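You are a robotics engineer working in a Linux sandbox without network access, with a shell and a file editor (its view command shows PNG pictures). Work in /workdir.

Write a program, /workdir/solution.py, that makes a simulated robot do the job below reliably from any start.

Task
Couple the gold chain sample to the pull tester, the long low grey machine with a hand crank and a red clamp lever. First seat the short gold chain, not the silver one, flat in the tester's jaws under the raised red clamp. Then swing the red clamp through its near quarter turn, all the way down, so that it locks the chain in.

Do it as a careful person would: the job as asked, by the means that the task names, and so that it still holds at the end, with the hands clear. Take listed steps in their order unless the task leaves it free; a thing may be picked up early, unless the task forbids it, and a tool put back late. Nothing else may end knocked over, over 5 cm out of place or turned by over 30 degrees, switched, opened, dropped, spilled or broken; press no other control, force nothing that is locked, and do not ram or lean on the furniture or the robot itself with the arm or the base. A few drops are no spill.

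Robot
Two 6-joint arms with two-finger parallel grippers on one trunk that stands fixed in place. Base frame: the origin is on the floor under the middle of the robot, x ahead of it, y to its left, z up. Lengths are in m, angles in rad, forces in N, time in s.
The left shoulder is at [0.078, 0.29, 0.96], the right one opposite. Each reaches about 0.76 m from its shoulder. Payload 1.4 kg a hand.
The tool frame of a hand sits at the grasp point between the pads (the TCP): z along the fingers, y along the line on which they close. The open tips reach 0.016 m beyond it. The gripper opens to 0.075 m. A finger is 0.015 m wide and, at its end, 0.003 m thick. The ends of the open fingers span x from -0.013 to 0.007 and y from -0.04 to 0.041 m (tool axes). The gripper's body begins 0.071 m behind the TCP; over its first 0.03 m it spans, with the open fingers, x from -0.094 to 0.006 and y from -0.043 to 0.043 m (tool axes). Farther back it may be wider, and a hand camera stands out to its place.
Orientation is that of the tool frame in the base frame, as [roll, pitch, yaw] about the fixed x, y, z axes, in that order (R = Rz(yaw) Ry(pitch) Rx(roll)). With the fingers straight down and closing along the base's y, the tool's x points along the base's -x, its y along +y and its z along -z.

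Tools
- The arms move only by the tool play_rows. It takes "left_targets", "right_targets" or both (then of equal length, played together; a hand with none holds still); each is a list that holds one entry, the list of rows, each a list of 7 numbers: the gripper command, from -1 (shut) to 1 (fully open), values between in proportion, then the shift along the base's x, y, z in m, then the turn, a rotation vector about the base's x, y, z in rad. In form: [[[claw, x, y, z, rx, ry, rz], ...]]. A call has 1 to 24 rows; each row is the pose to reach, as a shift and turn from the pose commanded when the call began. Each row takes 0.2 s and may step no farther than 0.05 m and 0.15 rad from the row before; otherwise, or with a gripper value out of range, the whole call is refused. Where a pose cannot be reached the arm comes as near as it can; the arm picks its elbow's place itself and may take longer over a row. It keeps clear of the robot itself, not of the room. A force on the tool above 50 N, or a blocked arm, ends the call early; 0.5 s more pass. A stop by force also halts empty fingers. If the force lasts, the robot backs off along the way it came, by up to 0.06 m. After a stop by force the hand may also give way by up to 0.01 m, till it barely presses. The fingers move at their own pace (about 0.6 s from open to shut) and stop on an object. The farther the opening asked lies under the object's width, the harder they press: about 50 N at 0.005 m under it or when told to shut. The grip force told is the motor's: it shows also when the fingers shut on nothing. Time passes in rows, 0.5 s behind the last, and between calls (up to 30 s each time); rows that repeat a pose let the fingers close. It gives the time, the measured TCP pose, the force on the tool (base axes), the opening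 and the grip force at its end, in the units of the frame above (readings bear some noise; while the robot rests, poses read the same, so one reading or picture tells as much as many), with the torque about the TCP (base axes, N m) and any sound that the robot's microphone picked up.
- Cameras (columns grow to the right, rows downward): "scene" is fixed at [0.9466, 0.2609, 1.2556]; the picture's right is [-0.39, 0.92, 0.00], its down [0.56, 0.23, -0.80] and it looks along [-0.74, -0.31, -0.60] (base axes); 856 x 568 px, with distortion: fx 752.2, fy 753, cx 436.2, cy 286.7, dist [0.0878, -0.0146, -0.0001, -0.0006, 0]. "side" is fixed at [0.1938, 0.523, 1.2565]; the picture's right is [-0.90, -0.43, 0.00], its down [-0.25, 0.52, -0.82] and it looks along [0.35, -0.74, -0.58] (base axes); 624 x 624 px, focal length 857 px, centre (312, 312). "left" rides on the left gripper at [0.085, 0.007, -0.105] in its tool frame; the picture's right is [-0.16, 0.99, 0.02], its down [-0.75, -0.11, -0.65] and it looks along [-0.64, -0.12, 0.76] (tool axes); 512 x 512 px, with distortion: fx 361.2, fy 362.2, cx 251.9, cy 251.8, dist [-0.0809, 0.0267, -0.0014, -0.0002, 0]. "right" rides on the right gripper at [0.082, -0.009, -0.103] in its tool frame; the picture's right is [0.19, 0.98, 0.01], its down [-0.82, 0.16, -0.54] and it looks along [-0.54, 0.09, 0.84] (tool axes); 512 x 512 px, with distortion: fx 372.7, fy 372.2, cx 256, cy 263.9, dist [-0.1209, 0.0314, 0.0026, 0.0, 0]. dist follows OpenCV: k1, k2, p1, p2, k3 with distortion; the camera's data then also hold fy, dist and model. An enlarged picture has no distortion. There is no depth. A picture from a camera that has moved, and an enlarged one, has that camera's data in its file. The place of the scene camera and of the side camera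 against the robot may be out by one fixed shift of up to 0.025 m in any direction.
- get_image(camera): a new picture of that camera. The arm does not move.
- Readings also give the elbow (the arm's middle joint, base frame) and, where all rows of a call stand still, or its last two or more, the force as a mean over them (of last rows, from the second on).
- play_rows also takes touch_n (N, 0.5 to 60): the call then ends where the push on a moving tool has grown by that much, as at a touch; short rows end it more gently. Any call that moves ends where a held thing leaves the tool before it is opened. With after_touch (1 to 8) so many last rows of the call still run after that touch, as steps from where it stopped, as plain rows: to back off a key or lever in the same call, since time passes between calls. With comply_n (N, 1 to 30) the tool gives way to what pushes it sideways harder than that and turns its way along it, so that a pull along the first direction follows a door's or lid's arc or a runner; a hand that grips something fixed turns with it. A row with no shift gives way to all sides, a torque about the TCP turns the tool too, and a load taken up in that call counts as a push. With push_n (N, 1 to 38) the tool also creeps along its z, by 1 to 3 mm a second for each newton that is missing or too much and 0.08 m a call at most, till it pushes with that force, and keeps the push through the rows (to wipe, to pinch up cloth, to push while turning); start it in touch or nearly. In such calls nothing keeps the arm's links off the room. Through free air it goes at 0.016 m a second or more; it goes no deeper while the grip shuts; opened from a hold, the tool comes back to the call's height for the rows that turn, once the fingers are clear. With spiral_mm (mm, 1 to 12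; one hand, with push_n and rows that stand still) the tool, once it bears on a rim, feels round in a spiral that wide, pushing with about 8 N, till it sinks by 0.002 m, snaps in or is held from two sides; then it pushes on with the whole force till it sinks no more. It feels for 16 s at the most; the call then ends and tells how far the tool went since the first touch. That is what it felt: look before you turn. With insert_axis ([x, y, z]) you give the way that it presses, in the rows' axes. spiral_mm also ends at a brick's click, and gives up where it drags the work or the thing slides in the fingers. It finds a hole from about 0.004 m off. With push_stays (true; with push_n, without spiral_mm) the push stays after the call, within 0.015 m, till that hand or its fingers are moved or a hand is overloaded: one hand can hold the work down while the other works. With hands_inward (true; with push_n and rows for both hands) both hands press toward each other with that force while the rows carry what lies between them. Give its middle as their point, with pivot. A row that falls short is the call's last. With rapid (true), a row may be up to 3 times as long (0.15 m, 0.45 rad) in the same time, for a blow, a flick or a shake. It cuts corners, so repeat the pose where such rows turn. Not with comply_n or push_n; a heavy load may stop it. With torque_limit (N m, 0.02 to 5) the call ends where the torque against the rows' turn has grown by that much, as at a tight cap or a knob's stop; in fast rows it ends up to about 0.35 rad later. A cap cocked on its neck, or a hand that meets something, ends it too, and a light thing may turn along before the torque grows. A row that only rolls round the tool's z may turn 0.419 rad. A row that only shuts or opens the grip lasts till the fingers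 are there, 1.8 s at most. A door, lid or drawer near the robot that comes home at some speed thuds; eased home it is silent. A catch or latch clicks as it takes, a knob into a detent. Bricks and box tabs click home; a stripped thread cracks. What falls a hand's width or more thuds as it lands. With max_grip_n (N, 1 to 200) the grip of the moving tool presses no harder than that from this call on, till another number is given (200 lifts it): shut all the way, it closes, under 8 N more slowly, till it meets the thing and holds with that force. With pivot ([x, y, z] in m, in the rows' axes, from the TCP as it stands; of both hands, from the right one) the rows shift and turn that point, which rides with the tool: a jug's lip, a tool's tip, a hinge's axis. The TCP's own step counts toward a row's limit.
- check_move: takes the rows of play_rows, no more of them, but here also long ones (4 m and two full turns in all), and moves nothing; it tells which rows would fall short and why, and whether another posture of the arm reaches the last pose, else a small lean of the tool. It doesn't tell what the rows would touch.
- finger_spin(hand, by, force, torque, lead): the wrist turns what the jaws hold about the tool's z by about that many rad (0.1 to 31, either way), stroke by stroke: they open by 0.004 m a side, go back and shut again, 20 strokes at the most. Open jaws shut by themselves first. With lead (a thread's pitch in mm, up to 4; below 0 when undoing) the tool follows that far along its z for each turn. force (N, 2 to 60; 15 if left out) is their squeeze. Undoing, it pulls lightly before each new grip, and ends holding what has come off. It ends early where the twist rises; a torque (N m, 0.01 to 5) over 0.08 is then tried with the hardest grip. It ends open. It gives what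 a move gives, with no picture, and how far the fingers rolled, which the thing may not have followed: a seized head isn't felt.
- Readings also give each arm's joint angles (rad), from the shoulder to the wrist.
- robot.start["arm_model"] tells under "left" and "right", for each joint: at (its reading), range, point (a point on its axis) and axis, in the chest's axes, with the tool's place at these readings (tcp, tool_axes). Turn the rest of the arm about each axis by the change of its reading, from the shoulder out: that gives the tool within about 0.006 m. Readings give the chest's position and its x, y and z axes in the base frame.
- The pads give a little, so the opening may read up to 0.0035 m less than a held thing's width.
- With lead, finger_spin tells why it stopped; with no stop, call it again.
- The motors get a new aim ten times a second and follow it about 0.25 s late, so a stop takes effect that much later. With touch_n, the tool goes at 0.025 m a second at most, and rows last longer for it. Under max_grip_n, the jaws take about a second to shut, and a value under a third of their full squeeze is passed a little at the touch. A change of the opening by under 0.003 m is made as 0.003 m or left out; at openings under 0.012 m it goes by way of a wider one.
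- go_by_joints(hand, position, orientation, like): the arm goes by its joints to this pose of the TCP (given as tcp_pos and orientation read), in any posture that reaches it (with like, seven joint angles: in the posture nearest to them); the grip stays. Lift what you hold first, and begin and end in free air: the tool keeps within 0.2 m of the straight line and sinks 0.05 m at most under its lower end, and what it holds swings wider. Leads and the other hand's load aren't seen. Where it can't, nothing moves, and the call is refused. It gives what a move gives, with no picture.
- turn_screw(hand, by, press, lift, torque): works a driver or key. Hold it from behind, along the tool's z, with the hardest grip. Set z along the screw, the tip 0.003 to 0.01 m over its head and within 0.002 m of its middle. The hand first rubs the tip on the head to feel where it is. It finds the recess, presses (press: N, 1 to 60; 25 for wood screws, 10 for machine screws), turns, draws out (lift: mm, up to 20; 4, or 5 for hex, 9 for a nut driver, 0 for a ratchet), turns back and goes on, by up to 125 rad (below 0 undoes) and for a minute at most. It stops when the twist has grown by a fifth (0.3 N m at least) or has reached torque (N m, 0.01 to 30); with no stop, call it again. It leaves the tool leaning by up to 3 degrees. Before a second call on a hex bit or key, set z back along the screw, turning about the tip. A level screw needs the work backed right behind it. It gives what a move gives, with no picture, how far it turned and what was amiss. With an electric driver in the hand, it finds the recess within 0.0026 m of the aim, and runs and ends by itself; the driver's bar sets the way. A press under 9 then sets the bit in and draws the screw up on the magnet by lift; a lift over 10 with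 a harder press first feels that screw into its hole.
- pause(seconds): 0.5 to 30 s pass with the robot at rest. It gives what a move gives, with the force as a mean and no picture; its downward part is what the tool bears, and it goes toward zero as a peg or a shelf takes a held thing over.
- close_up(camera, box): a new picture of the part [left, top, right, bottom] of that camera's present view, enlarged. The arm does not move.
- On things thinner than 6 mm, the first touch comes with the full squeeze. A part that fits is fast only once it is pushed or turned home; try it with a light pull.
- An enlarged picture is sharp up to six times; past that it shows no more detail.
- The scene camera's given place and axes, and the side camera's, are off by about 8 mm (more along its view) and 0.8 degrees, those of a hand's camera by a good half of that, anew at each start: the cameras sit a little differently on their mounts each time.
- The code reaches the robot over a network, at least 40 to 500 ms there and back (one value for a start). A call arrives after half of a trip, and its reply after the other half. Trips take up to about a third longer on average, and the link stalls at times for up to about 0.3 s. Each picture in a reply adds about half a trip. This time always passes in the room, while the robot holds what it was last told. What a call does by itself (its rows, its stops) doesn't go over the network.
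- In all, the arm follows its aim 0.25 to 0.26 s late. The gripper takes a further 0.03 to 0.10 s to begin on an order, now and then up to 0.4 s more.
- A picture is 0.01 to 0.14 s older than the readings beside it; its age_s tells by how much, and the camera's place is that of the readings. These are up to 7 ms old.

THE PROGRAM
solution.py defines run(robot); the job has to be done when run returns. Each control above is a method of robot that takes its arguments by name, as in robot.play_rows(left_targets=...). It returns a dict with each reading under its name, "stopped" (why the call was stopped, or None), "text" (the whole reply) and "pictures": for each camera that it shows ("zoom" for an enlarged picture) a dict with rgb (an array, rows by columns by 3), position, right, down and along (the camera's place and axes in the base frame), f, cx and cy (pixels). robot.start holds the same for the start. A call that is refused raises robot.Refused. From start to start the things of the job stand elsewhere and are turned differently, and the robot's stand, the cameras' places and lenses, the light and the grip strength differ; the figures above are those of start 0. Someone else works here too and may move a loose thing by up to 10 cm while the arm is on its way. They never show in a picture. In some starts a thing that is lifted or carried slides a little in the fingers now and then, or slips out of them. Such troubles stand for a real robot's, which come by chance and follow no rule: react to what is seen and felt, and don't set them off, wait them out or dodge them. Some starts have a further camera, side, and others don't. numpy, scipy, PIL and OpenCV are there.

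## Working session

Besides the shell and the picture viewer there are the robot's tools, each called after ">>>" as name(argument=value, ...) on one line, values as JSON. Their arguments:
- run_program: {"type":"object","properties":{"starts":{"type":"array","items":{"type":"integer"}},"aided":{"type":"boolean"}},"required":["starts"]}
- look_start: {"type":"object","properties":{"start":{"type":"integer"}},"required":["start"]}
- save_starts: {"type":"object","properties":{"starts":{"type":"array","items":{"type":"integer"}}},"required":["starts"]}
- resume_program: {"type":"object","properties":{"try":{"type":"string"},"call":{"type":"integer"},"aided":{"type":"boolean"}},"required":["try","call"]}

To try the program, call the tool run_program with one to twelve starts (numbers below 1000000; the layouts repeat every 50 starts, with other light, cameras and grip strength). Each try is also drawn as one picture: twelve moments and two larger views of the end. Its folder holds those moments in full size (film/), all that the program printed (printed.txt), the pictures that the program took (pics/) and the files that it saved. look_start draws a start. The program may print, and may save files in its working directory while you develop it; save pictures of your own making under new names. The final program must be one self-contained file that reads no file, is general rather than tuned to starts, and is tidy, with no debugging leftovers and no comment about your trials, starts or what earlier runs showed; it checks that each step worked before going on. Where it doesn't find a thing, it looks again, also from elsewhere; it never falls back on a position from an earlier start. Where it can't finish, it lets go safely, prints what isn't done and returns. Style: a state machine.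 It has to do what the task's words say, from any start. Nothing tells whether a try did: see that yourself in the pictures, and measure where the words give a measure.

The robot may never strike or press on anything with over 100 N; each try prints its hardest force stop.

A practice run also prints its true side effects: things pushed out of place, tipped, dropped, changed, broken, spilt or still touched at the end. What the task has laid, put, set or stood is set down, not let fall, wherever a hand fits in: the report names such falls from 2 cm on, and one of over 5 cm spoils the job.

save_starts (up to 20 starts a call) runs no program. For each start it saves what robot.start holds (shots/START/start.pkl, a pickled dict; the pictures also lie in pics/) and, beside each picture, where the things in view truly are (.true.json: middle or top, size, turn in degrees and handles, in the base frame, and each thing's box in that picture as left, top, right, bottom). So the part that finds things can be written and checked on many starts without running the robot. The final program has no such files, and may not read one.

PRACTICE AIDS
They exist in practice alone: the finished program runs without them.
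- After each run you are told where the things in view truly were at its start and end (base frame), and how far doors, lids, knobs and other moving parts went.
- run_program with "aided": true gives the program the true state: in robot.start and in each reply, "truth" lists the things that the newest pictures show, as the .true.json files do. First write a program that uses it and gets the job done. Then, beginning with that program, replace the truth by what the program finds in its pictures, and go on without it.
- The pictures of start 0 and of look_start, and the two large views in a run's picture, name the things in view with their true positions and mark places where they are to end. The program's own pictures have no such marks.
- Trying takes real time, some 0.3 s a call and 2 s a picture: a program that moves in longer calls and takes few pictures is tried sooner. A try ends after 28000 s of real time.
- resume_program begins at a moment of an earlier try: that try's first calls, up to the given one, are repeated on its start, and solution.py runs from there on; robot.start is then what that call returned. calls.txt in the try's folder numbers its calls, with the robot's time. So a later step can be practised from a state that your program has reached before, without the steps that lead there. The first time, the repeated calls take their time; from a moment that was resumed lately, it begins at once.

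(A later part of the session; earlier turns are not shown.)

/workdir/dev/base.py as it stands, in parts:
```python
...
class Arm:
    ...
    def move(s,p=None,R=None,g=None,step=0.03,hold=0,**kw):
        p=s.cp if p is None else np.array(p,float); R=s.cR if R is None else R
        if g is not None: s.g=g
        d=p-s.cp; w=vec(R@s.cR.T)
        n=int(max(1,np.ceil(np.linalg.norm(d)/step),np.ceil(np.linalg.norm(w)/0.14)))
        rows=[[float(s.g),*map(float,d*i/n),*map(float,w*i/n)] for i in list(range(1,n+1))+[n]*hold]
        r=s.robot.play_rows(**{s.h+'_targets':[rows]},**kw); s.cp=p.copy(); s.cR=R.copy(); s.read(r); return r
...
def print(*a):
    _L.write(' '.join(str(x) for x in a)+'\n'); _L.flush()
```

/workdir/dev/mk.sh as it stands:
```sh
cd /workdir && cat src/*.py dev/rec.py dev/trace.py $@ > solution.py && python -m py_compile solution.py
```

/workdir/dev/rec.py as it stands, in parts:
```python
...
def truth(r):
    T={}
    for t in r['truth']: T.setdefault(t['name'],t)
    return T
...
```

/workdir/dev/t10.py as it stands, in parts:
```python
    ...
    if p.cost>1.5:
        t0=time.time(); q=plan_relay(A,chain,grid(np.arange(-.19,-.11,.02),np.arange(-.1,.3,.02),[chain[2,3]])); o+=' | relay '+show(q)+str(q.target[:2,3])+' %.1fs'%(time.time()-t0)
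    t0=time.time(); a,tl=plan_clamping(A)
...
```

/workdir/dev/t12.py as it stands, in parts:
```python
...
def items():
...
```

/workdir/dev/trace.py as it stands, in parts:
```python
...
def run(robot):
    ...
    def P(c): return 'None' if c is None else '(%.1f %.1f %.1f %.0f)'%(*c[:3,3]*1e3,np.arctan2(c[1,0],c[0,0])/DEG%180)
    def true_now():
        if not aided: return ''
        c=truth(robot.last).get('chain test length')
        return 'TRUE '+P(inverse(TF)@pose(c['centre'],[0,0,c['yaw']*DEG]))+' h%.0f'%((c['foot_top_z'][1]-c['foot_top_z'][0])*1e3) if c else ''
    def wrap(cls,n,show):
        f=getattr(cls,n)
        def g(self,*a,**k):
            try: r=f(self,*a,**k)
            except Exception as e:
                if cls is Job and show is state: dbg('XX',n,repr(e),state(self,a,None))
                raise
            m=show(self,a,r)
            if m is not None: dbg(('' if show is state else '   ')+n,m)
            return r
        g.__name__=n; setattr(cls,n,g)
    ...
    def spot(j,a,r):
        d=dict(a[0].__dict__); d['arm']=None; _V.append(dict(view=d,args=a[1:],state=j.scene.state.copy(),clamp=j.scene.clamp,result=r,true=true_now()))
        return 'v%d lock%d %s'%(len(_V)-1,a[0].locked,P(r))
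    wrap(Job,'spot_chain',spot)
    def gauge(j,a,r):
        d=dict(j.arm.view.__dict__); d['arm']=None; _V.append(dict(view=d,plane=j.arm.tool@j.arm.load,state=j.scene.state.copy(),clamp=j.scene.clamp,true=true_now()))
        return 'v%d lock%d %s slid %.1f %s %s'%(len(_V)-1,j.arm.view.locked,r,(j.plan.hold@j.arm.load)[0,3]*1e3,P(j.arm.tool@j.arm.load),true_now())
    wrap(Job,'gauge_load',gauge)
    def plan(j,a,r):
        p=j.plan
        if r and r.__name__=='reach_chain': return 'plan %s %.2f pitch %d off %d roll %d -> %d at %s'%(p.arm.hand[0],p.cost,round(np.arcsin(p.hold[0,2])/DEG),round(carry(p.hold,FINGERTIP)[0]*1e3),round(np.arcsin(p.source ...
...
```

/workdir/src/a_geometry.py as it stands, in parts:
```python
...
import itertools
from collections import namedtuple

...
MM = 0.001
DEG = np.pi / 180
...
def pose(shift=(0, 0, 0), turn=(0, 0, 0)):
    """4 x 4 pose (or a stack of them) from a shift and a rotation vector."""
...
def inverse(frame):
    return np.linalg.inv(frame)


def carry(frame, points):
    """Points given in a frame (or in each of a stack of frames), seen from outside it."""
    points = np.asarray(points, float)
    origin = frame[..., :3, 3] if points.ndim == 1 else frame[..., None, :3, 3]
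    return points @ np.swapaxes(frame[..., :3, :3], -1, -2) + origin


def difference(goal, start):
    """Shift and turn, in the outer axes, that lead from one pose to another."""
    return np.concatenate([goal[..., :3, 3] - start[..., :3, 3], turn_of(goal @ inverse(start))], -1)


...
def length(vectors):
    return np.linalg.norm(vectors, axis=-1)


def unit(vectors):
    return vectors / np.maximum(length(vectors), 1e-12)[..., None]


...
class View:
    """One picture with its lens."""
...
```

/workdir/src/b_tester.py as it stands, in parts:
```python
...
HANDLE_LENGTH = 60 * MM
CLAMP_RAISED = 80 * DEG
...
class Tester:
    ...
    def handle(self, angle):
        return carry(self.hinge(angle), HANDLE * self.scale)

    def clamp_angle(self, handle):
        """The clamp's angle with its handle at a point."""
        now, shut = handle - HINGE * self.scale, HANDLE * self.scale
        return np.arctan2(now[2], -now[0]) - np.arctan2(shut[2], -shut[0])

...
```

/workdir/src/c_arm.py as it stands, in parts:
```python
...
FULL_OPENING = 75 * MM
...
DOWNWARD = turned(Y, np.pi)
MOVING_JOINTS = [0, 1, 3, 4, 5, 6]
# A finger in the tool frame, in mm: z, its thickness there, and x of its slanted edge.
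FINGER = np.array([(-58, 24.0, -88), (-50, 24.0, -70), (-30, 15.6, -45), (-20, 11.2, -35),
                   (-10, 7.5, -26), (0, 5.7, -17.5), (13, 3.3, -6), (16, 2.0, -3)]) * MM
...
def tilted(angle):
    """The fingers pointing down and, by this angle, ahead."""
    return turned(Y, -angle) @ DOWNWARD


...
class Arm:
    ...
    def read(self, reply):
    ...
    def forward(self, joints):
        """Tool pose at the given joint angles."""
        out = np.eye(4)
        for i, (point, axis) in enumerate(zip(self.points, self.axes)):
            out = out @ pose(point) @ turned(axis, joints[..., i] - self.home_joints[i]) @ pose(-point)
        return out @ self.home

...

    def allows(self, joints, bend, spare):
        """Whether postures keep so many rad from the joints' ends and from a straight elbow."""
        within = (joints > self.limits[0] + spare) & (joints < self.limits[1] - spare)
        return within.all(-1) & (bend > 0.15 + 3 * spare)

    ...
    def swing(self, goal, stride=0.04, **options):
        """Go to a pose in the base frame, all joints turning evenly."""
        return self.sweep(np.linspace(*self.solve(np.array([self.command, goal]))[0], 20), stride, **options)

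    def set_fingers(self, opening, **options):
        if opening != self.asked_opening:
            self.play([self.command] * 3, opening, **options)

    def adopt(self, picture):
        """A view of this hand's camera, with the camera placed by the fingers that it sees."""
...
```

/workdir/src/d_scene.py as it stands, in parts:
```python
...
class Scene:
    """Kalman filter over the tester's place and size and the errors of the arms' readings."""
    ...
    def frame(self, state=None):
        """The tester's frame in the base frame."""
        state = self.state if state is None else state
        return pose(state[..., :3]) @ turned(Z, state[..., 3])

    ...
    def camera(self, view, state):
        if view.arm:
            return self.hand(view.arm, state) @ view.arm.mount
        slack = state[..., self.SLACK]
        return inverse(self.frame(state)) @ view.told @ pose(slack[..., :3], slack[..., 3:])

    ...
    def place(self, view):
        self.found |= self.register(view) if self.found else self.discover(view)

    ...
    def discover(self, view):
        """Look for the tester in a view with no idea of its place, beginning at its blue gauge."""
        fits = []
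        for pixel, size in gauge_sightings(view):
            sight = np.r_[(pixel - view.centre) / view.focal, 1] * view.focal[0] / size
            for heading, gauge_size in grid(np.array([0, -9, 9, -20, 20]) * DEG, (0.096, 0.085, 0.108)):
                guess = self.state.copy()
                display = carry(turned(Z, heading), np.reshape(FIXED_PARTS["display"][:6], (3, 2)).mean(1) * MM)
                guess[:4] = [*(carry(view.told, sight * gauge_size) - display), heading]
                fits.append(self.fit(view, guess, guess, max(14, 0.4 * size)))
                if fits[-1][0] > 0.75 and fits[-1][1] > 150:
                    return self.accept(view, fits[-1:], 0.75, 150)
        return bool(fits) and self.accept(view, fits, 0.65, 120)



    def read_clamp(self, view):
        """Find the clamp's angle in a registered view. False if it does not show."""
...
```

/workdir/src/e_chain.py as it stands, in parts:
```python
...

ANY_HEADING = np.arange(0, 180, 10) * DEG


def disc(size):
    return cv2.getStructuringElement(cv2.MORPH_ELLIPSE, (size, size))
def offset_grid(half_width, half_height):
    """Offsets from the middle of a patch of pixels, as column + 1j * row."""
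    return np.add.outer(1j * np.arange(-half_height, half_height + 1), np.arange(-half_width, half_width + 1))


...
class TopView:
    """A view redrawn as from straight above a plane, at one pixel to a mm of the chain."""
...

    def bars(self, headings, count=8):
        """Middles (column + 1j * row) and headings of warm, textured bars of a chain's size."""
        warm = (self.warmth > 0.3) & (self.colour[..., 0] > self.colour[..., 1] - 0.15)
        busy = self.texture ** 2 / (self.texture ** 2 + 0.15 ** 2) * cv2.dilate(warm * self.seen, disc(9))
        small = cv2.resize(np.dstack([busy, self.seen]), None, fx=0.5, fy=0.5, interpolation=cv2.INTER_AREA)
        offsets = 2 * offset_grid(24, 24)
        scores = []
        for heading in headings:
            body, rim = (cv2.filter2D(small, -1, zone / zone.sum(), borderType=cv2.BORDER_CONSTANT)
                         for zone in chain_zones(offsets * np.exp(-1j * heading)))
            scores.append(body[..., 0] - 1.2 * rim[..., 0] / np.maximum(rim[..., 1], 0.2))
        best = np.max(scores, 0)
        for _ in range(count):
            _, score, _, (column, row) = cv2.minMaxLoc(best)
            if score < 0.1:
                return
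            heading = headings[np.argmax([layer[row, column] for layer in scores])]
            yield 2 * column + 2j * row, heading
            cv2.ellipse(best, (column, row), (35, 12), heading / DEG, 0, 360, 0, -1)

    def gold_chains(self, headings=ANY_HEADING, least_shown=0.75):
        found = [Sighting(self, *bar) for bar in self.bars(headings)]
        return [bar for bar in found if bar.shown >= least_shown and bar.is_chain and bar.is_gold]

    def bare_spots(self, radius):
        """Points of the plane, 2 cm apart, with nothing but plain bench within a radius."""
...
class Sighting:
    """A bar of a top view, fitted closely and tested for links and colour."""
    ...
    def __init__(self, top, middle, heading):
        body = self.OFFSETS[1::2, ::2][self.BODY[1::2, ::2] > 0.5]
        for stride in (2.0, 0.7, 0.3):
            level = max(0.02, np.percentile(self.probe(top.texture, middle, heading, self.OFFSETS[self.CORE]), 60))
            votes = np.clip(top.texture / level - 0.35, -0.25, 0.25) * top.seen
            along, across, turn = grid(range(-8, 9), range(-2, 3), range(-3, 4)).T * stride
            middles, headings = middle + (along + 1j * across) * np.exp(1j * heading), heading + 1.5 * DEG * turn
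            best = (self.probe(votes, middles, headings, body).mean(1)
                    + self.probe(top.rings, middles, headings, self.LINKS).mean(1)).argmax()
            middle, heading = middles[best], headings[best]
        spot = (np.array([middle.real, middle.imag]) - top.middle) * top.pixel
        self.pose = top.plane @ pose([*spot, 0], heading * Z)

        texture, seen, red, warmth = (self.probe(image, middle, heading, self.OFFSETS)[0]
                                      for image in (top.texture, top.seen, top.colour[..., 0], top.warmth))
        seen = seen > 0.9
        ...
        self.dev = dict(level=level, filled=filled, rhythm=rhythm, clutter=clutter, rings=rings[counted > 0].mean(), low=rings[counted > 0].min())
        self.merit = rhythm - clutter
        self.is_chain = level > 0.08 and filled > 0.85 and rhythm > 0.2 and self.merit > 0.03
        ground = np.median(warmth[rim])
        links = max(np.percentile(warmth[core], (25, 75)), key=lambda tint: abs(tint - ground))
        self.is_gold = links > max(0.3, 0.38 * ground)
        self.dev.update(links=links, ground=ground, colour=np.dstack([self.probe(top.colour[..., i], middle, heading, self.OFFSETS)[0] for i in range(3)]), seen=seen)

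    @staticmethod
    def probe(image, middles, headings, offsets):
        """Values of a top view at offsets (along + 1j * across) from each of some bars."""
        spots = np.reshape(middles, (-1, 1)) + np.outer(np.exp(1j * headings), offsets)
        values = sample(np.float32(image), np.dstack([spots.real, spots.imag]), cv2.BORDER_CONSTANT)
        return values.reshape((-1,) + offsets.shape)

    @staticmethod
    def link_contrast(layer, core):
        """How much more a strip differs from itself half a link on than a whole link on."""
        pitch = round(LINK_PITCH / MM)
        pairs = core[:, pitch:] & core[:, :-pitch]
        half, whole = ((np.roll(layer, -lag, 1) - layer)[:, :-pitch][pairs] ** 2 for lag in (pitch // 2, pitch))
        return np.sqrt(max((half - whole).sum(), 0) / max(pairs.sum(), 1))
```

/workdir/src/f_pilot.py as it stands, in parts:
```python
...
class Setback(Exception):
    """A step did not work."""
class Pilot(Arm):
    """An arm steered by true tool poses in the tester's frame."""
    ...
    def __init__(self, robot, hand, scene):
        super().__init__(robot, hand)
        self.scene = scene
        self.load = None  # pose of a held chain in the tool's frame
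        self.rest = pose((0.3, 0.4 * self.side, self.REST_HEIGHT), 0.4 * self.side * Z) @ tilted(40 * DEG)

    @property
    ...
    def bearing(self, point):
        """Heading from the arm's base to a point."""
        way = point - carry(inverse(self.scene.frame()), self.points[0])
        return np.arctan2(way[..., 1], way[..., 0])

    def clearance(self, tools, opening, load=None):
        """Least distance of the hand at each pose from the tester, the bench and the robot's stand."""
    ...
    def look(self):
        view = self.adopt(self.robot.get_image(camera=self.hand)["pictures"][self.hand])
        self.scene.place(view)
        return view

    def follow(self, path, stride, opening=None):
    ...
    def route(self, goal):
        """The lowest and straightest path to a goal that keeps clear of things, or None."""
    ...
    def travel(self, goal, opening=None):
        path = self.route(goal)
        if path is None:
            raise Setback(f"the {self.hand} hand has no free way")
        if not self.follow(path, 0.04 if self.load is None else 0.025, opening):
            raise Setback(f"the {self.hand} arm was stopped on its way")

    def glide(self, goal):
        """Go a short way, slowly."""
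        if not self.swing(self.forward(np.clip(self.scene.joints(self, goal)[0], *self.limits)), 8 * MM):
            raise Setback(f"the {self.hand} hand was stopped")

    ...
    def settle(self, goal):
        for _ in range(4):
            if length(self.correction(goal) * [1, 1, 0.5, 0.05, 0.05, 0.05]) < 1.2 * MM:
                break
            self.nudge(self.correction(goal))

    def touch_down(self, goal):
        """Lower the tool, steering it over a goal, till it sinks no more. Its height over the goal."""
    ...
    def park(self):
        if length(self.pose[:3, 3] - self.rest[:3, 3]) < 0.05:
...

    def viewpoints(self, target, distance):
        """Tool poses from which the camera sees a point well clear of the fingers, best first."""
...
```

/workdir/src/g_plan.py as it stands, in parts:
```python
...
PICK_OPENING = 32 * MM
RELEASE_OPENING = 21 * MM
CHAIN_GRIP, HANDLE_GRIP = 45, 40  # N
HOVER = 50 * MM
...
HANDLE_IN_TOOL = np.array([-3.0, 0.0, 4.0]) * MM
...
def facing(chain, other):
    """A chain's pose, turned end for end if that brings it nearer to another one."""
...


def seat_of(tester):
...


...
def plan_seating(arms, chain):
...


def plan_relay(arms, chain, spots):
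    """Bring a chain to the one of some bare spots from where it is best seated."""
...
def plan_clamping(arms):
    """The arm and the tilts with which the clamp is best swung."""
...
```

View /workdir/dev/a.png

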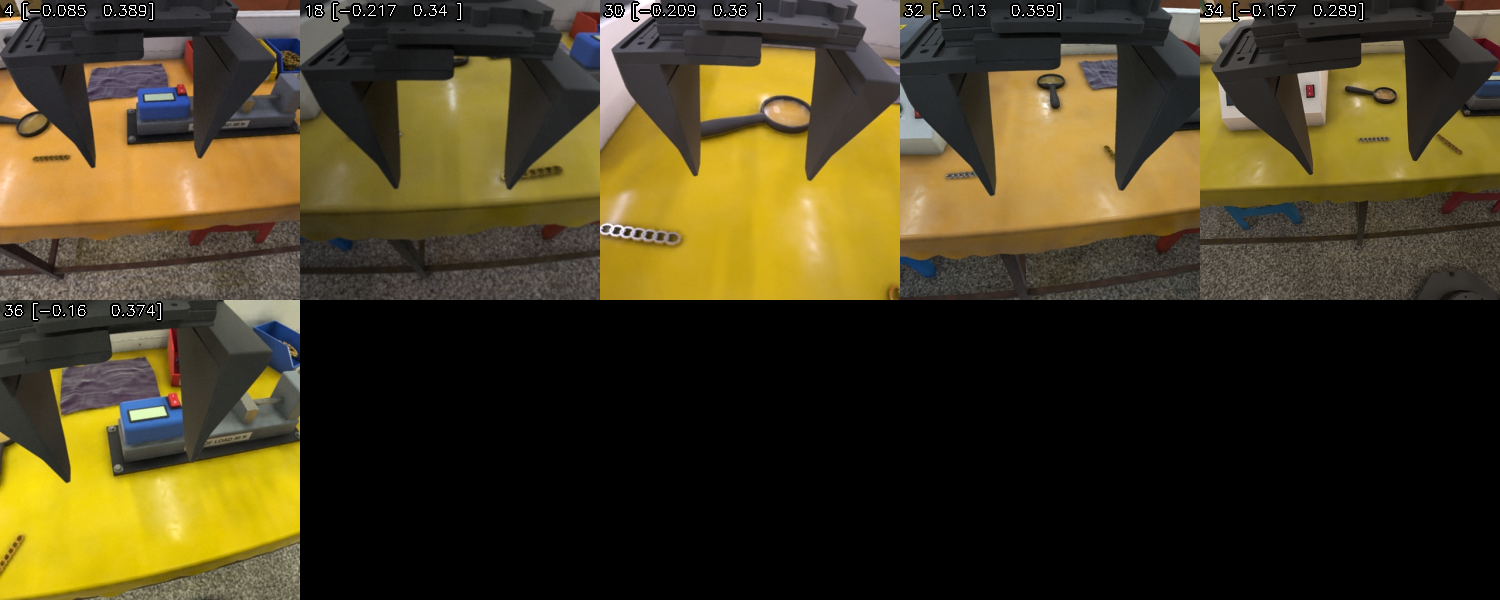

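```bash
cd /workdir && export OMP_NUM_THREADS=1 && python - <<'E'
def sub(f,a,b):
    s=open(f).read(); assert s.count(a)==1,(f,a,s.count(a)); open(f,'w').write(s.replace(a,b))
f='src/e_chain.py'
s=open(f).read()
i=s.index("            best = (self.probe(votes"); j=s.index("    @staticmethod\n    def probe")
s=s[:i]+'''            merits = (self.probe(votes, middles, headings, body).mean(1)
                      + self.probe(top.rings, middles, headings, self.LINKS).mean(1))
            middle, heading, self.merit = middles[merits.argmax()], headings[merits.argmax()], merits.max()
        spot = (np.array([middle.real, middle.imag]) - top.middle) * top.pixel
        self.pose = top.plane @ pose([*spot, 0], heading * Z)

        texture, seen, red, warmth = (self.probe(image, middle, heading, self.OFFSETS)[0]
                                      for image in (top.texture, top.seen, top.colour[..., 0], top.warmth))
        core, rim = self.CORE & (seen > 0.9), (self.RIM > 0.9) & (seen > 0.9)
        self.shown = core.sum() / self.CORE.sum() * rim.any()
        if not self.shown:
            return
        rings, count = (self.probe(image, middle, heading, self.LINKS).sum() for image in (top.rings, top.seen))
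        rings /= max(count, 3)
        clutter = np.minimum(texture[rim] / level, 1).mean()
        rhythm = max(self.link_contrast(layer, core) for layer in (red, warmth)) / level
        filled = (texture[core] > 0.3 * level).mean()
        linked = rings > 0.36 or (rings > 0.18 and rhythm > max(0.2, clutter + 0.03))
        self.is_chain = level > 0.08 and filled > 0.8 and linked
        ground = np.median(warmth[rim])
        links = max(np.percentile(warmth[core], (25, 75)), key=lambda tint: abs(tint - ground))
        self.is_gold = links > max(0.3, 0.38 * ground)

'''+s[j:]
open(f,'w').write(s)
sub(f,'''    def bars(self, headings, count=8):''','''    def bars(self, count=8):''')
sub(f,'''        offsets = 2 * offset_grid(24, 24)
''','''        offsets, headings = 2 * offset_grid(24, 24), np.arange(0, 180, 10) * DEG
''')
sub(f,'''ANY_HEADING = np.arange(0, 180, 10) * DEG


''','')
sub(f,'''    def gold_chains(self, headings=ANY_HEADING, least_shown=0.75):
        found = [Sighting(self, *bar) for bar in self.bars(headings)]
''','''    def gold_chains(self, guesses, least_shown):
        found = [Sighting(self, middle, heading) for middle, heading in guesses]
''')

f='src/c_arm.py'
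sub(f,'''MOVING_JOINTS = [0, 1, 3, 4, 5, 6]
''','''MOVING_JOINTS = [0, 1, 3, 4, 5, 6]
JOINT_STIFFNESS = np.array([50, 55, 75, 23, 11, 6])  # N m / rad, roughly
''')
sub(f,'''    def allows(self''','''    def strain(self, joints, push):
        """How far the soft joints must be commanded past a posture for the tool to push so."""
        levers = (self.forward(joints + 1e-4 * np.eye(6)) - self.forward(joints))[:, :3, 3] / 1e-4
        return levers @ push / JOINT_STIFFNESS

    def allows(self''')

f='src/f_pilot.py'
sub(f,'''    def glide(self, goal):
        """Go a short way, slowly."""
        if not self.swing(self.forward(np.clip(self.scene.joints(self, goal)[0], *self.limits)), 8 * MM):
''','''    def glide(self, goal, push=(0, 0, 0)):
        """Go a short way, slowly, and there push with a force on whatever holds the tool."""
        joints = self.scene.joints(self, goal)[0]
        joints += self.strain(joints, self.scene.frame()[:3, :3] @ push)
        if not self.swing(self.forward(np.clip(joints, *self.limits)), 8 * MM):
''')
sub(f,'''        self.load = None  # pose of a held chain in the tool's frame
''','''        self.load = None  # pose of a held chain in the tool's frame
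        self.fixes = 0    # how often its camera has seen the tester, which calibrates the arm
''')
sub(f,'''        self.scene.place(view)
        return view''','''        self.scene.place(view)
        self.fixes += view.locked
        return view''')
E
cat > src/h_job.py <<'E'


# ---------------------------------------------------------------------------- the job

# Where the bench is searched: arm, point in the tester's frame, distance of the camera.
SEARCH = [("left", -0.10, 0.12, 0.40), ("right", -0.10, -0.10, 0.40), ("left", -0.11, 0.38, 0.38),
          ("left", -0.13, 0.18, 0.26), ("left", 0.02, 0.30, 0.36), ("left", -0.17, 0.55, 0.42),
          ("right", -0.13, -0.30, 0.36), ("right", -0.13, 0.00, 0.26), ("right", 0.00, 0.00, 0.24)]
BINS_BEGIN = 0.12  # behind this, other chains are stored
SEAT_TOLERANCE = np.array([6 * MM, 4 * MM, 8 * MM, 6 * DEG])  # across, along, up, heading
MOST_VISITS = 12


class Job:
    """The state machine. Each state does one step, checks it and returns the next state."""

    def __init__(self, robot):
        self.robot = robot
        self.scene = Scene()
        self.arms = {hand: Pilot(robot, hand, self.scene) for hand in ("left", "right")}
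        self.arm = self.arms["left"]  # the arm at work; the other one is parked
        self.chain = None             # pose of the gold chain when last seen
        self.plan = self.tilts = None
        self.seated = self.latched = self.clamped = False
        self.visits = Counter()

    def run(self):
        for name, picture in sorted(self.robot.start["pictures"].items()):
            self.scene.place(self.arms[name].adopt(picture) if name in self.arms else View(picture))
        state = self.find_tester
        while state and self.visits[state] < MOST_VISITS:
            self.visits[state] += 1
            try:
                state = state()
            except (Setback, self.robot.Refused) as trouble:
                print(f"Setback in {state.__name__}: {trouble}.")
                state = self.recover
        self.finish()

    # ---- states

    def find_tester(self):
        for arm in self.arms.values():
            arm.park()
        for hand, tilt, heading in itertools.product(self.arms, (30 * DEG, 45 * DEG), (-0.6, 0)):
            if not self.scene.found:
                arm = self.use(self.arms[hand])
                arm.swing(pose((0.36, 0.14 * arm.side, arm.REST_HEIGHT), heading * arm.side * Z) @ tilted(tilt))
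                arm.look()
        if not self.scene.found:
            raise Setback("the pull tester is not to be seen")
        return self.check_clamp

    def check_clamp(self):
        """Look at the jaws. The clamp has to be raised till the chain is seated, and then down."""
        for distance, arm in itertools.product((0.28, 0.36), self.nearest_arms(np.zeros(3))):
            view = self.view_of(np.zeros(3), distance, [arm])
            if view and self.scene.read_clamp(view):
                break
        else:
            raise Setback("the clamp is not to be seen")
        if self.seated and self.spot_chain(view, (0, 0), 0.15):
            self.seated = self.in_seat(self.chain, slack=2)
        if not self.seated:
            return self.find_chain if self.scene.clamp > CLAMP_RAISED - 15 * DEG else self.grip_handle
        self.clamped = self.scene.clamp < (7 if self.latched else 2) * DEG
        return None if self.clamped else self.grip_handle

    def find_chain(self):
        places = [([self.arms[hand]], x, y, distance) for hand, x, y, distance in SEARCH]
        if self.chain is not None:
            places.insert(0, (None, *self.chain[:2, 3], 0.3))
        for arms, x, y, distance in places:
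            view = self.view_of(np.array([x, y, self.scene.tester.bench]), distance, arms)
            if view and self.spot_chain(view, (x, y), 0.45):
                view = self.view_of(self.chain[:3, 3], 0.24)
                if view and self.spot_chain(view, self.chain[:2, 3], 0.16):
                    return self.judge_chain
        raise Setback("the gold chain is not to be seen")

    def judge_chain(self):
        """Go on to the clamp if the chain lies in its seat; else plan the chain's next move."""
        self.seated = self.in_seat(self.chain, slack=1 + 0.3 * min(self.visits[self.lay_chain] // 2, 2))
        if self.seated:
            return self.check_clamp
        arms = list(self.arms.values())
        self.plan = plan_seating(arms, self.chain)
        if self.plan.cost > 1.8:
            relay = self.relay(arms)
            if relay and relay.cost + 0.5 < self.plan.cost:
                self.plan = relay
        if not np.isfinite(self.plan.cost):
            raise Setback("the gold chain lies where the fingers cannot take it")
        return self.reach_chain

    def reach_chain(self):
        """Come down over the chain, looking on the way whether it still lies there."""
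        arm, hold = self.calibrated(self.plan.arm), self.plan.hold
        arm.travel(self.plan.source @ pose(Z * HOVER) @ hold, PICK_OPENING)
        for height in (20 * MM, 0):
            expected = self.chain
            if not self.spot_chain(arm.look(), expected[:2, 3], 0.15, least_shown=0.6):
                return self.find_chain
            self.chain = facing(self.chain, expected)
            moved = difference(self.chain, expected)
            if length(moved[:3]) > 15 * MM or length(moved[3:]) > 10 * DEG:
                return self.judge_chain
            self.plan = self.plan._replace(source=self.chain @ inverse(expected) @ self.plan.source)
            if height:
                arm.glide(self.plan.source @ pose(Z * height) @ hold)
        return self.pick_chain

    def pick_chain(self):
        arm = self.arm
        arm.touch_down(self.plan.source @ self.plan.hold)
        arm.set_fingers(0, max_grip_n=CHAIN_GRIP)
        arm.load = inverse(self.plan.hold)
        self.check_grip()
        arm.glide(self.plan.source @ pose(Z * 40 * MM) @ self.plan.hold)
        self.gauge_load()
        return self.carry_chain

    def carry_chain(self):
        arm = self.arm
        before_seat = pose(-0.11 * X) @ self.plan.target @ inverse(arm.load)
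        if self.in_seat(self.plan.target) and arm.route(before_seat) is not None:
            arm.travel(before_seat)
            self.check_grip()
        arm.travel(self.plan.target @ pose(Z * HOVER) @ inverse(arm.load))
        self.gauge_load()
        return self.lay_chain

    def lay_chain(self):
        """Set the chain down on its lower edge, so that it tips flat onto its place, and let go."""
        arm, target = self.arm, self.plan.target
        aim = target = pose(target[:3, 2] * (X + Y) * 6 * MM) @ target
        for _ in range(3):
            arm.glide(aim @ pose(Z * 15 * MM) @ inverse(arm.load))
            arm.touch_down(aim @ inverse(arm.load))
            self.gauge_load()
            miss = difference(self.chain, target)[:3]
            if (np.abs(miss) < SEAT_TOLERANCE[:3] * ([0.6, 0.5, 1] if self.in_seat(target) else 2)).all():
                break
            aim = pose(-0.5 * np.clip(miss, -5 * MM, 5 * MM) * (X + Y)) @ aim
        arm.load = None
        arm.set_fingers(RELEASE_OPENING)
        arm.glide(pose(target[:3, 2] * (HOVER + 10 * MM)) @ arm.tool)
        return self.check_chain

    def check_chain(self):
        if self.spot_chain(self.arm.look(), self.chain[:2, 3], 0.1):
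            return self.judge_chain
        return self.find_chain

    def grip_handle(self):
        arm, self.tilts = plan_clamping(list(self.arms.values()))
        self.calibrated(arm).travel(self.handle_grip() @ pose(-Z * HOVER), FULL_OPENING)
        self.scene.read_clamp(arm.look())
        for short in (25 * MM, 0):
            arm.glide(self.handle_grip() @ pose(-Z * short))
            arm.settle(self.handle_grip() @ pose(-Z * short))
        arm.set_fingers(0, max_grip_n=HANDLE_GRIP)
        self.check_handle()
        return self.swing_clamp

    def swing_clamp(self):
        """Push the handle along its arc, no harder than needed: down on a seated chain, else up."""
        arm, scene, tester, clicks = self.arm, self.scene, self.scene.tester, self.arm.clicks
        end, way = (0, -1) if self.seated else (CLAMP_RAISED, 1)
        push = LIGHT_PUSH
        for _ in range(60):
            angle = scene.clamp
            arm.glide(self.handle_grip(), push * unit(tester.handle(angle + way * 10 * DEG) - tester.handle(angle)))
            self.check_handle()
            scene.clamp = max(0, tester.clamp_angle(carry(arm.tool, HANDLE_IN_TOOL)))
            self.latched = self.seated and arm.clicks > clicks
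            progress, to_go = way * (scene.clamp - angle), way * (end - scene.clamp)
            if to_go < 8 * DEG and progress < 1 * DEG and (self.latched or not self.seated or push > 30):
                break
            harder = length(arm.force) < HARD_PUSH and not (self.latched and to_go < 15 * DEG)
            push = np.clip(push + (3 - 0.5 * progress / DEG if harder else -5), LIGHT_PUSH, 1.5 * HARD_PUSH)
        self.let_go(arm)
        return self.check_clamp

    def recover(self):
        self.let_go(self.arm)
        return self.check_clamp if self.scene.found else self.find_tester

    def finish(self):
        for action in [lambda: self.let_go(self.arm)] + [arm.park for arm in self.arms.values()]:
            try:
                action()
            except (Setback, self.robot.Refused) as trouble:
                print(f"While clearing the hands: {trouble}.")
        if self.clamped:
            print("Done: the gold chain lies in the jaws and the red clamp is down on it.")
        elif self.seated:
            print("Not done: the gold chain lies in the jaws, but the clamp is not seen to be down.")
        else:
            print("Not done: the gold chain is neither seated in the jaws nor clamped.")

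    # ---- steps that the states share

    def use(self, arm):
        if arm is not self.arm:
            self.arm.park()
            self.arm = arm
        return arm

    def calibrated(self, arm):
        """Take up an arm for fine work, once it has had two looks at the tester."""
        for point, distance in ((-0.05 * X, 0.34), (-0.03 * X, 0.26)):
            if arm.fixes < 2:
                self.view_of(point, distance, [arm])
        return self.use(arm)

    def nearest_arms(self, point):
        """Both arms, first the one that is handier for a point."""
        return sorted(self.arms.values(), key=lambda arm: abs(arm.bearing(point)) - 0.3 * (arm is self.arm))

    def view_of(self, point, distance, arms=None):
        """A picture of a point by a hand's camera, or None if no hand gets to see it."""
        for arm in arms or self.nearest_arms(point):
            for tool in arm.viewpoints(point, distance)[:5]:
                if arm.route(tool) is not None:
                    self.use(arm).travel(tool)
                    arm.set_fingers(FULL_OPENING)
                    return arm.look()
        return None

    def spot_chain(self, view, near, reach, least_shown=0.75):
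        """Note the gold chain's pose if a view shows it on the tester or on the bench near a place."""
        tester, found = self.scene.tester, []
        for level, middle, extent in ((tester.bench, near, reach), (0, (0, 0), (0.06, 0.07)),
                                      (tester.ledge, (-0.047, 0), (0.025, 0.25))):
            top = TopView(view, tester, pose([*middle, level + tester.chain[2] / 2]), extent)
            found += [bar for bar in top.gold_chains(top.bars(), least_shown)
                      if abs(tester.level(bar.pose[:3, 3]) - level) < 3 * MM and bar.pose[0, 3] < BINS_BEGIN]
        if found:
            self.chain = max(found, key=lambda bar: bar.merit).pose
        return bool(found)

    def relay(self, arms):
        """A plan to put the chain on the bare bench before the tester, where both hands reach."""
        tester = self.scene.tester
        between = carry(inverse(self.scene.frame()), self.scene.state[:3] * (X + Z))[1]
        plane = pose([-0.14, between - 0.03, tester.bench + tester.chain[2] / 2])
        view = self.view_of(plane[:3, 3], 0.36)
        spots = TopView(view, tester, plane, (0.09, 0.24)).bare_spots(50 * MM) if view else []
        return plan_relay(arms, self.chain, spots) if len(spots) else None

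    def in_seat(self, chain, slack=1.0):
        off = np.r_[chain[:3, 3] - seat_of(self.scene.tester)[:3, 3], chain[0, 0]]
        return bool((np.abs(off) < slack * SEAT_TOLERANCE).all())

    def check_grip(self):
        self.chain = self.arm.tool @ self.arm.load
        if not 0.65 < self.arm.opening / self.scene.tester.chain[1] < 1.3:
            raise Setback("the gold chain is not held by its edges")

    def gauge_load(self):
        """See how far the held chain lies along the fingers from where it should."""
        arm = self.arm
        top = TopView(arm.look(), self.scene.tester, arm.tool @ arm.load, (0.09, 0.02))
        found = top.gold_chains([(complex(*top.middle) + slid, 0) for slid in (-24, 0, 24)], 0.25)
        if found:
            slid = (inverse(top.plane) @ max(found, key=lambda bar: bar.merit).pose)[0, 3]
            arm.load = arm.load @ pose(X * slid)
        self.check_grip()

    def handle_grip(self):
        return handle_grip(self.scene.tester, self.scene.clamp, self.tilts)

    def check_handle(self):
        if abs(self.arm.opening - HANDLE_LENGTH * self.scene.tester.scale[0]) > 7 * MM:
            raise Setback("the clamp's handle is not in the fingers")

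    def let_go(self, arm):
        """Set down a chain that is still held, or ease off the handle; then open and draw back."""
        if arm.load is not None and arm.opening > 3 * MM:
            back = self.plan.source @ inverse(arm.load)
            if length(difference(back, arm.tool)[:3]) > 20 * MM:
                arm.travel(self.plan.source @ pose(Z * 30 * MM) @ inverse(arm.load))
                arm.touch_down(back)
        if arm.load is not None:
            self.chain, arm.load = arm.tool @ arm.load, None
        if arm.asked_opening < RELEASE_OPENING:
            arm.swing(arm.pose, 8 * MM)
            arm.set_fingers(np.clip(1.6 * arm.opening, RELEASE_OPENING, FULL_OPENING))
        if self.scene.found and arm.clearance(arm.tool, arm.opening) < 25 * MM:
            arm.glide(arm.tool @ pose(-Z * HOVER))


def run(robot):
    Job(robot).run()
E
sed -i 's/from collections import namedtuple/from collections import Counter, namedtuple/' src/a_geometry.py
python - <<'E'
def sub(f,a,b):
    s=open(f).read(); assert s.count(a)==1,(f,a,s.count(a)); open(f,'w').write(s.replace(a,b))
f='/workdir/dev/trace.py'
sub(f,"result=r,true=true_now()))","result=j.chain if r else None,true=true_now(),silver=silver()))")
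sub(f,"a[0].locked,P(r))","a[0].locked,P(j.chain if r else None))")
sub(f,"    def wrap(cls","""    def silver():
        c=truth(robot.last).get('silver') if aided else None
        return carry(inverse(TF),c['centre']) if c else None
    def wrap(cls""")
sub(f,"lock%d %s slid %.1f %s %s'%(len(_V)-1,j.arm.view.locked,r,","lock%d slid %.1f %s %s'%(len(_V)-1,j.arm.view.locked,")
sub('/workdir/src/d_scene.py','''0.65, 120)



''','''0.65, 120)

''')
sub('/workdir/dev/t10.py',"np.arange(-.19,-.11,.02),np.arange(-.1,.3,.02)","np.arange(-.17,-.105,.02),np.arange(-.1,.3,.02)")
E
sh dev/mk.sh; python dev/t10.py | grep relay
```

```text
18 r 3.34 pitch 20 off -28 roll -20 -> 40 0.1s | relay l 0.97 pitch 25 off 0 roll 0 -> 0[-0.17  0.1 ] 2.8s | clamp r [65. 65.] 0.1
24 -- 0.0s | relay l 1.90 pitch 40 off -14 roll 0 -> 0[-0.17 -0.04] 1.7s | clamp r [65. 85.] 0.1
26 l 2.11 pitch 20 off -28 roll 10 -> 30 0.1s | relay l 1.45 pitch -20 off 28 roll 0 -> 0[-0.17  0.02] 4.1s | clamp r [55. 55.] 0.2
```

```bash
cd /workdir && sed -i 's/^CHAIN_GRIP, HANDLE_GRIP = 45, 40  # N/CHAIN_GRIP, HANDLE_GRIP = 45, 40  # N\nLIGHT_PUSH, HARD_PUSH = 8, 38     # N, on the handle/' src/g_plan.py && sh dev/mk.sh && grep -n "PUSH =" solution.py
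```

```text
921:LIGHT_PUSH, HARD_PUSH = 8, 38     # N, on the handle
```

>>> run_program(starts=[0,18,24,21], aided=true)

```text
start 0: the program ran to its end; ended at 428 s after 267 calls; force stops 0; side effects: none; picture: runs/010_start0/film.png
truly, at the start (base frame, m): chain test length middle [0.479, 0.109, 0.655], turned 18.0 degrees; pull tester jaws top [0.609, 0.021, 0.696], turned -87.0 degrees; pull tester clamp middle [0.638, 0.022, 0.765], turned to 80.0 degrees (shut 0.0, open 80.0); pull tester crank middle [0.622, -0.183, 0.705], turned to 0.0 degrees (shut 0.0, open 360.0); pull tester power switch middle [0.616, 0.102, 0.743], turned to -0.0 degrees (shut 0.0, open 24.0)
truly, at the end (base frame, m): chain test length middle [0.612, 0.02, 0.699], turned -89.0 degrees; pull tester jaws top [0.609, 0.021, 0.696], turned -87.0 degrees; pull tester clamp middle [0.59, 0.02, 0.714], turned to 0.2 degrees (shut 0.0, open 80.0)
truly, parts that move: pull tester clamp turns from 0 (shut) to 80 (open) degrees: 80 at the start, -0 to 80 on the way, 0.2 at the end; pull tester crank turns from 0 (shut) to 360 (open) degrees: 0 at the start, 0 to 0 on the way, 0 at the end; pull tester power switch turns from 0 (shut) to 24 (open) degrees: -0 at the start, -0 to -0 on the way, -0 at the end
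Setback in swing_clamp: the left hand was stopped.
Setback in grip_handle: the clamp's handle is not in the fingers.
Setback in grip_handle: the clamp's handle is not in the fingers.
Setback in grip_handle: the clamp's handle is not in the fingers.
Setback in swing_clamp: the clamp's handle is not in the fingers.
Setback in swing_clamp: the right hand was stopped.
Setback in grip_handle: the clamp's handle is not in the fingers.
Setback in swing_clamp: the clamp's handle is not in the fingers.
Setback in swing_clamp: the clamp's handle is not in the fingers.
Setback in grip_handle: the clamp's handle is not in the fingers.
Not done: the gold chain lies in the jaws, but the clamp is not seen to be down.

start 18: the program ran to its end; ended at 578 s after 373 calls; force stops 0; side effects: none; picture: runs/010_start18/film.png
truly, at the start (base frame, m): chain test length middle [0.461, 0.196, 0.786], turned 97.0 degrees; pull tester jaws top [0.688, -0.137, 0.832], turned -88.0 degrees; pull tester clamp middle [0.72, -0.136, 0.907], turned to 80.0 degrees (shut 0.0, open 80.0); chain test length middle [0.541, 0.417, 0.786], turned -88.0 degrees; green pass tub middle [0.59, -0.55, 0.807], turned -84.0 degrees; nickel tester power switch middle [0.625, 0.572, 0.88], turned to -0.0 degrees (shut 0.0, open 24.0); pull tester power switch middle [0.699, -0.049, 0.885], turned to -0.0 degrees (shut 0.0, open 24.0); nickel tester test button middle [0.628, 0.624, 0.884], slid to -0.0 (shut 0.0, open 0.004); magnifying glass middle [0.791, 0.332, 0.792], turned -67.0 degrees
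truly, at the end (base frame, m): chain test length middle [0.692, -0.137, 0.835], turned -88.0 degrees; pull tester jaws top [0.688, -0.137, 0.832], turned -88.0 degrees; pull tester clamp middle [0.704, -0.137, 0.902], turned to 63.7 degrees (shut 0.0, open 80.0); chain test length middle [0.541, 0.417, 0.786], turned -88.0 degrees; nickel tester power switch middle [0.625, 0.572, 0.88], turned to -0.0 degrees (shut 0.0, open 24.0)
truly, parts that move: pull tester clamp turns from 0 (shut) to 80 (open) degrees: 80 at the start, 63.6 to 80 on the way, 63.7 at the end; nickel tester power switch turns from 0 (shut) to 24 (open) degrees: -0 at the start, -0 to -0 on the way, -0 at the end; pull tester power switch turns from 0 (shut) to 24 (open) degrees: -0 at the start, -0 to -0 on the way, -0 at the end; nickel tester test button slides from 0 (shut) to 4 (open) mm: -0 at the start, -0 to -0 on the way, -0 at the end; pull tester crank turns from 0 (shut) to 360 (open) degrees: 0 at the start, 0 to 0 on the way, 0 at the end
Setback in swing_clamp: the right hand was stopped.
Setback in swing_clamp: the right hand was stopped.
Setback in swing_clamp: the right hand was stopped.
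Setback in swing_clamp: the right hand was stopped.
Setback in swing_clamp: the right hand was stopped.
Setback in grip_handle: the clamp's handle is not in the fingers.
Setback in swing_clamp: the right hand was stopped.
Setback in swing_clamp: the right hand was stopped.
Setback in swing_clamp: the right hand was stopped.
Setback in swing_clamp: the right hand was stopped.
Setback in swing_clamp: the right hand was stopped.
Not done: the gold chain lies in the jaws, but the clamp is not seen to be down.

start 24: the program ran to its end; ended at 398 s after 275 calls; force stops 0; side effects: none; picture: runs/010_start24/film.png
truly, at the start (base frame, m): chain test length middle [0.563, 0.147, 0.785], turned -148.0 degrees; pull tester jaws top [0.726, -0.106, 0.837], turned -96.0 degrees; pull tester clamp middle [0.759, -0.11, 0.915], turned to 80.0 degrees (shut 0.0, open 80.0); pull tester crank middle [0.704, -0.335, 0.85], turned to 0.0 degrees (shut 0.0, open 360.0); chain test length middle [0.645, 0.477, 0.785], turned -96.0 degrees; green pass tub middle [0.599, -0.613, 0.81], turned -126.0 degrees
truly, at the end (base frame, m): chain test length middle [0.731, -0.106, 0.84], turned -93.0 degrees; pull tester jaws top [0.726, -0.106, 0.837], turned -96.0 degrees; pull tester clamp middle [0.731, -0.107, 0.905], turned to 51.1 degrees (shut 0.0, open 80.0)
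truly, parts that move: pull tester clamp turns from 0 (shut) to 80 (open) degrees: 80 at the start, 48.7 to 80 on the way, 51.1 at the end; pull tester crank turns from 0 (shut) to 360 (open) degrees: 0 at the start, 0 to 0 on the way, 0 at the end; pull tester power switch turns from 0 (shut) to 24 (open) degrees: -0 at the start, -0 to -0 on the way, -0 at the end
Setback in swing_clamp: the right hand was stopped.
Setback in grip_handle: the clamp's handle is not in the fingers.
Setback in grip_handle: the clamp's handle is not in the fingers.
Setback in judge_chain: the gold chain lies where the fingers cannot take it.
Setback in judge_chain: the right arm was stopped on its way.
Setback in swing_clamp: the right hand was stopped.
Setback in grip_handle: the clamp's handle is not in the fingers.
Setback in grip_handle: the clamp's handle is not in the fingers.
Setback in swing_clamp: the right hand was stopped.
Setback in swing_clamp: the right hand was stopped.
Not done: the gold chain lies in the jaws, but the clamp is not seen to be down.

start 21: the program ran to its end; ended at 308 s after 196 calls; force stops 0; side effects: none; picture: runs/010_start21/film.png
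truly, at the start (base frame, m): chain test length middle [0.501, 0.126, 0.64], turned 95.0 degrees; pull tester jaws top [0.572, -0.01, 0.681], turned -88.0 degrees; pull tester clamp middle [0.602, -0.009, 0.75], turned to 80.0 degrees (shut 0.0, open 80.0); pull tester power switch middle [0.581, 0.074, 0.727], turned to -0.0 degrees (shut 0.0, open 24.0); pull tester crank middle [0.583, -0.217, 0.689], turned to 0.0 degrees (shut 0.0, open 360.0); chain test length middle [0.421, 0.453, 0.64], turned -88.0 degrees
truly, at the end (base frame, m): chain test length middle [0.587, -0.015, 0.683], turned 89.0 degrees; pull tester jaws top [0.572, -0.01, 0.681], turned -88.0 degrees; pull tester clamp middle [0.602, -0.009, 0.75], turned to 80.0 degrees (shut 0.0, open 80.0)
truly, parts that move: pull tester clamp turns from 0 (shut) to 80 (open) degrees: 80 at the start, 80 to 80 on the way, 80 at the end; pull tester power switch turns from 0 (shut) to 24 (open) degrees: -0 at the start, -0 to -0 on the way, -0 at the end; pull tester crank turns from 0 (shut) to 360 (open) degrees: 0 at the start, 0 to 0 on the way, 0 at the end
Setback in pick_chain: the gold chain is not held by its edges.
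Setback in pick_chain: the gold chain is not held by its edges.
Setback in pick_chain: the gold chain is not held by its edges.
Setback in pick_chain: the gold chain is not held by its edges.
Setback in pick_chain: the gold chain is not held by its edges.
Setback in pick_chain: the gold chain is not held by its edges.
Setback in judge_chain: the gold chain lies where the fingers cannot take it.
Setback in judge_chain: the gold chain lies where the fingers cannot take it.
Setback in judge_chain: the gold chain lies where the fingers cannot take it.
Setback in judge_chain: the gold chain lies where the fingers cannot take it.
Setback in judge_chain: the gold chain lies where the fingers cannot take it.
Not done: the gold chain is neither seated in the jaws nor clamped.
```

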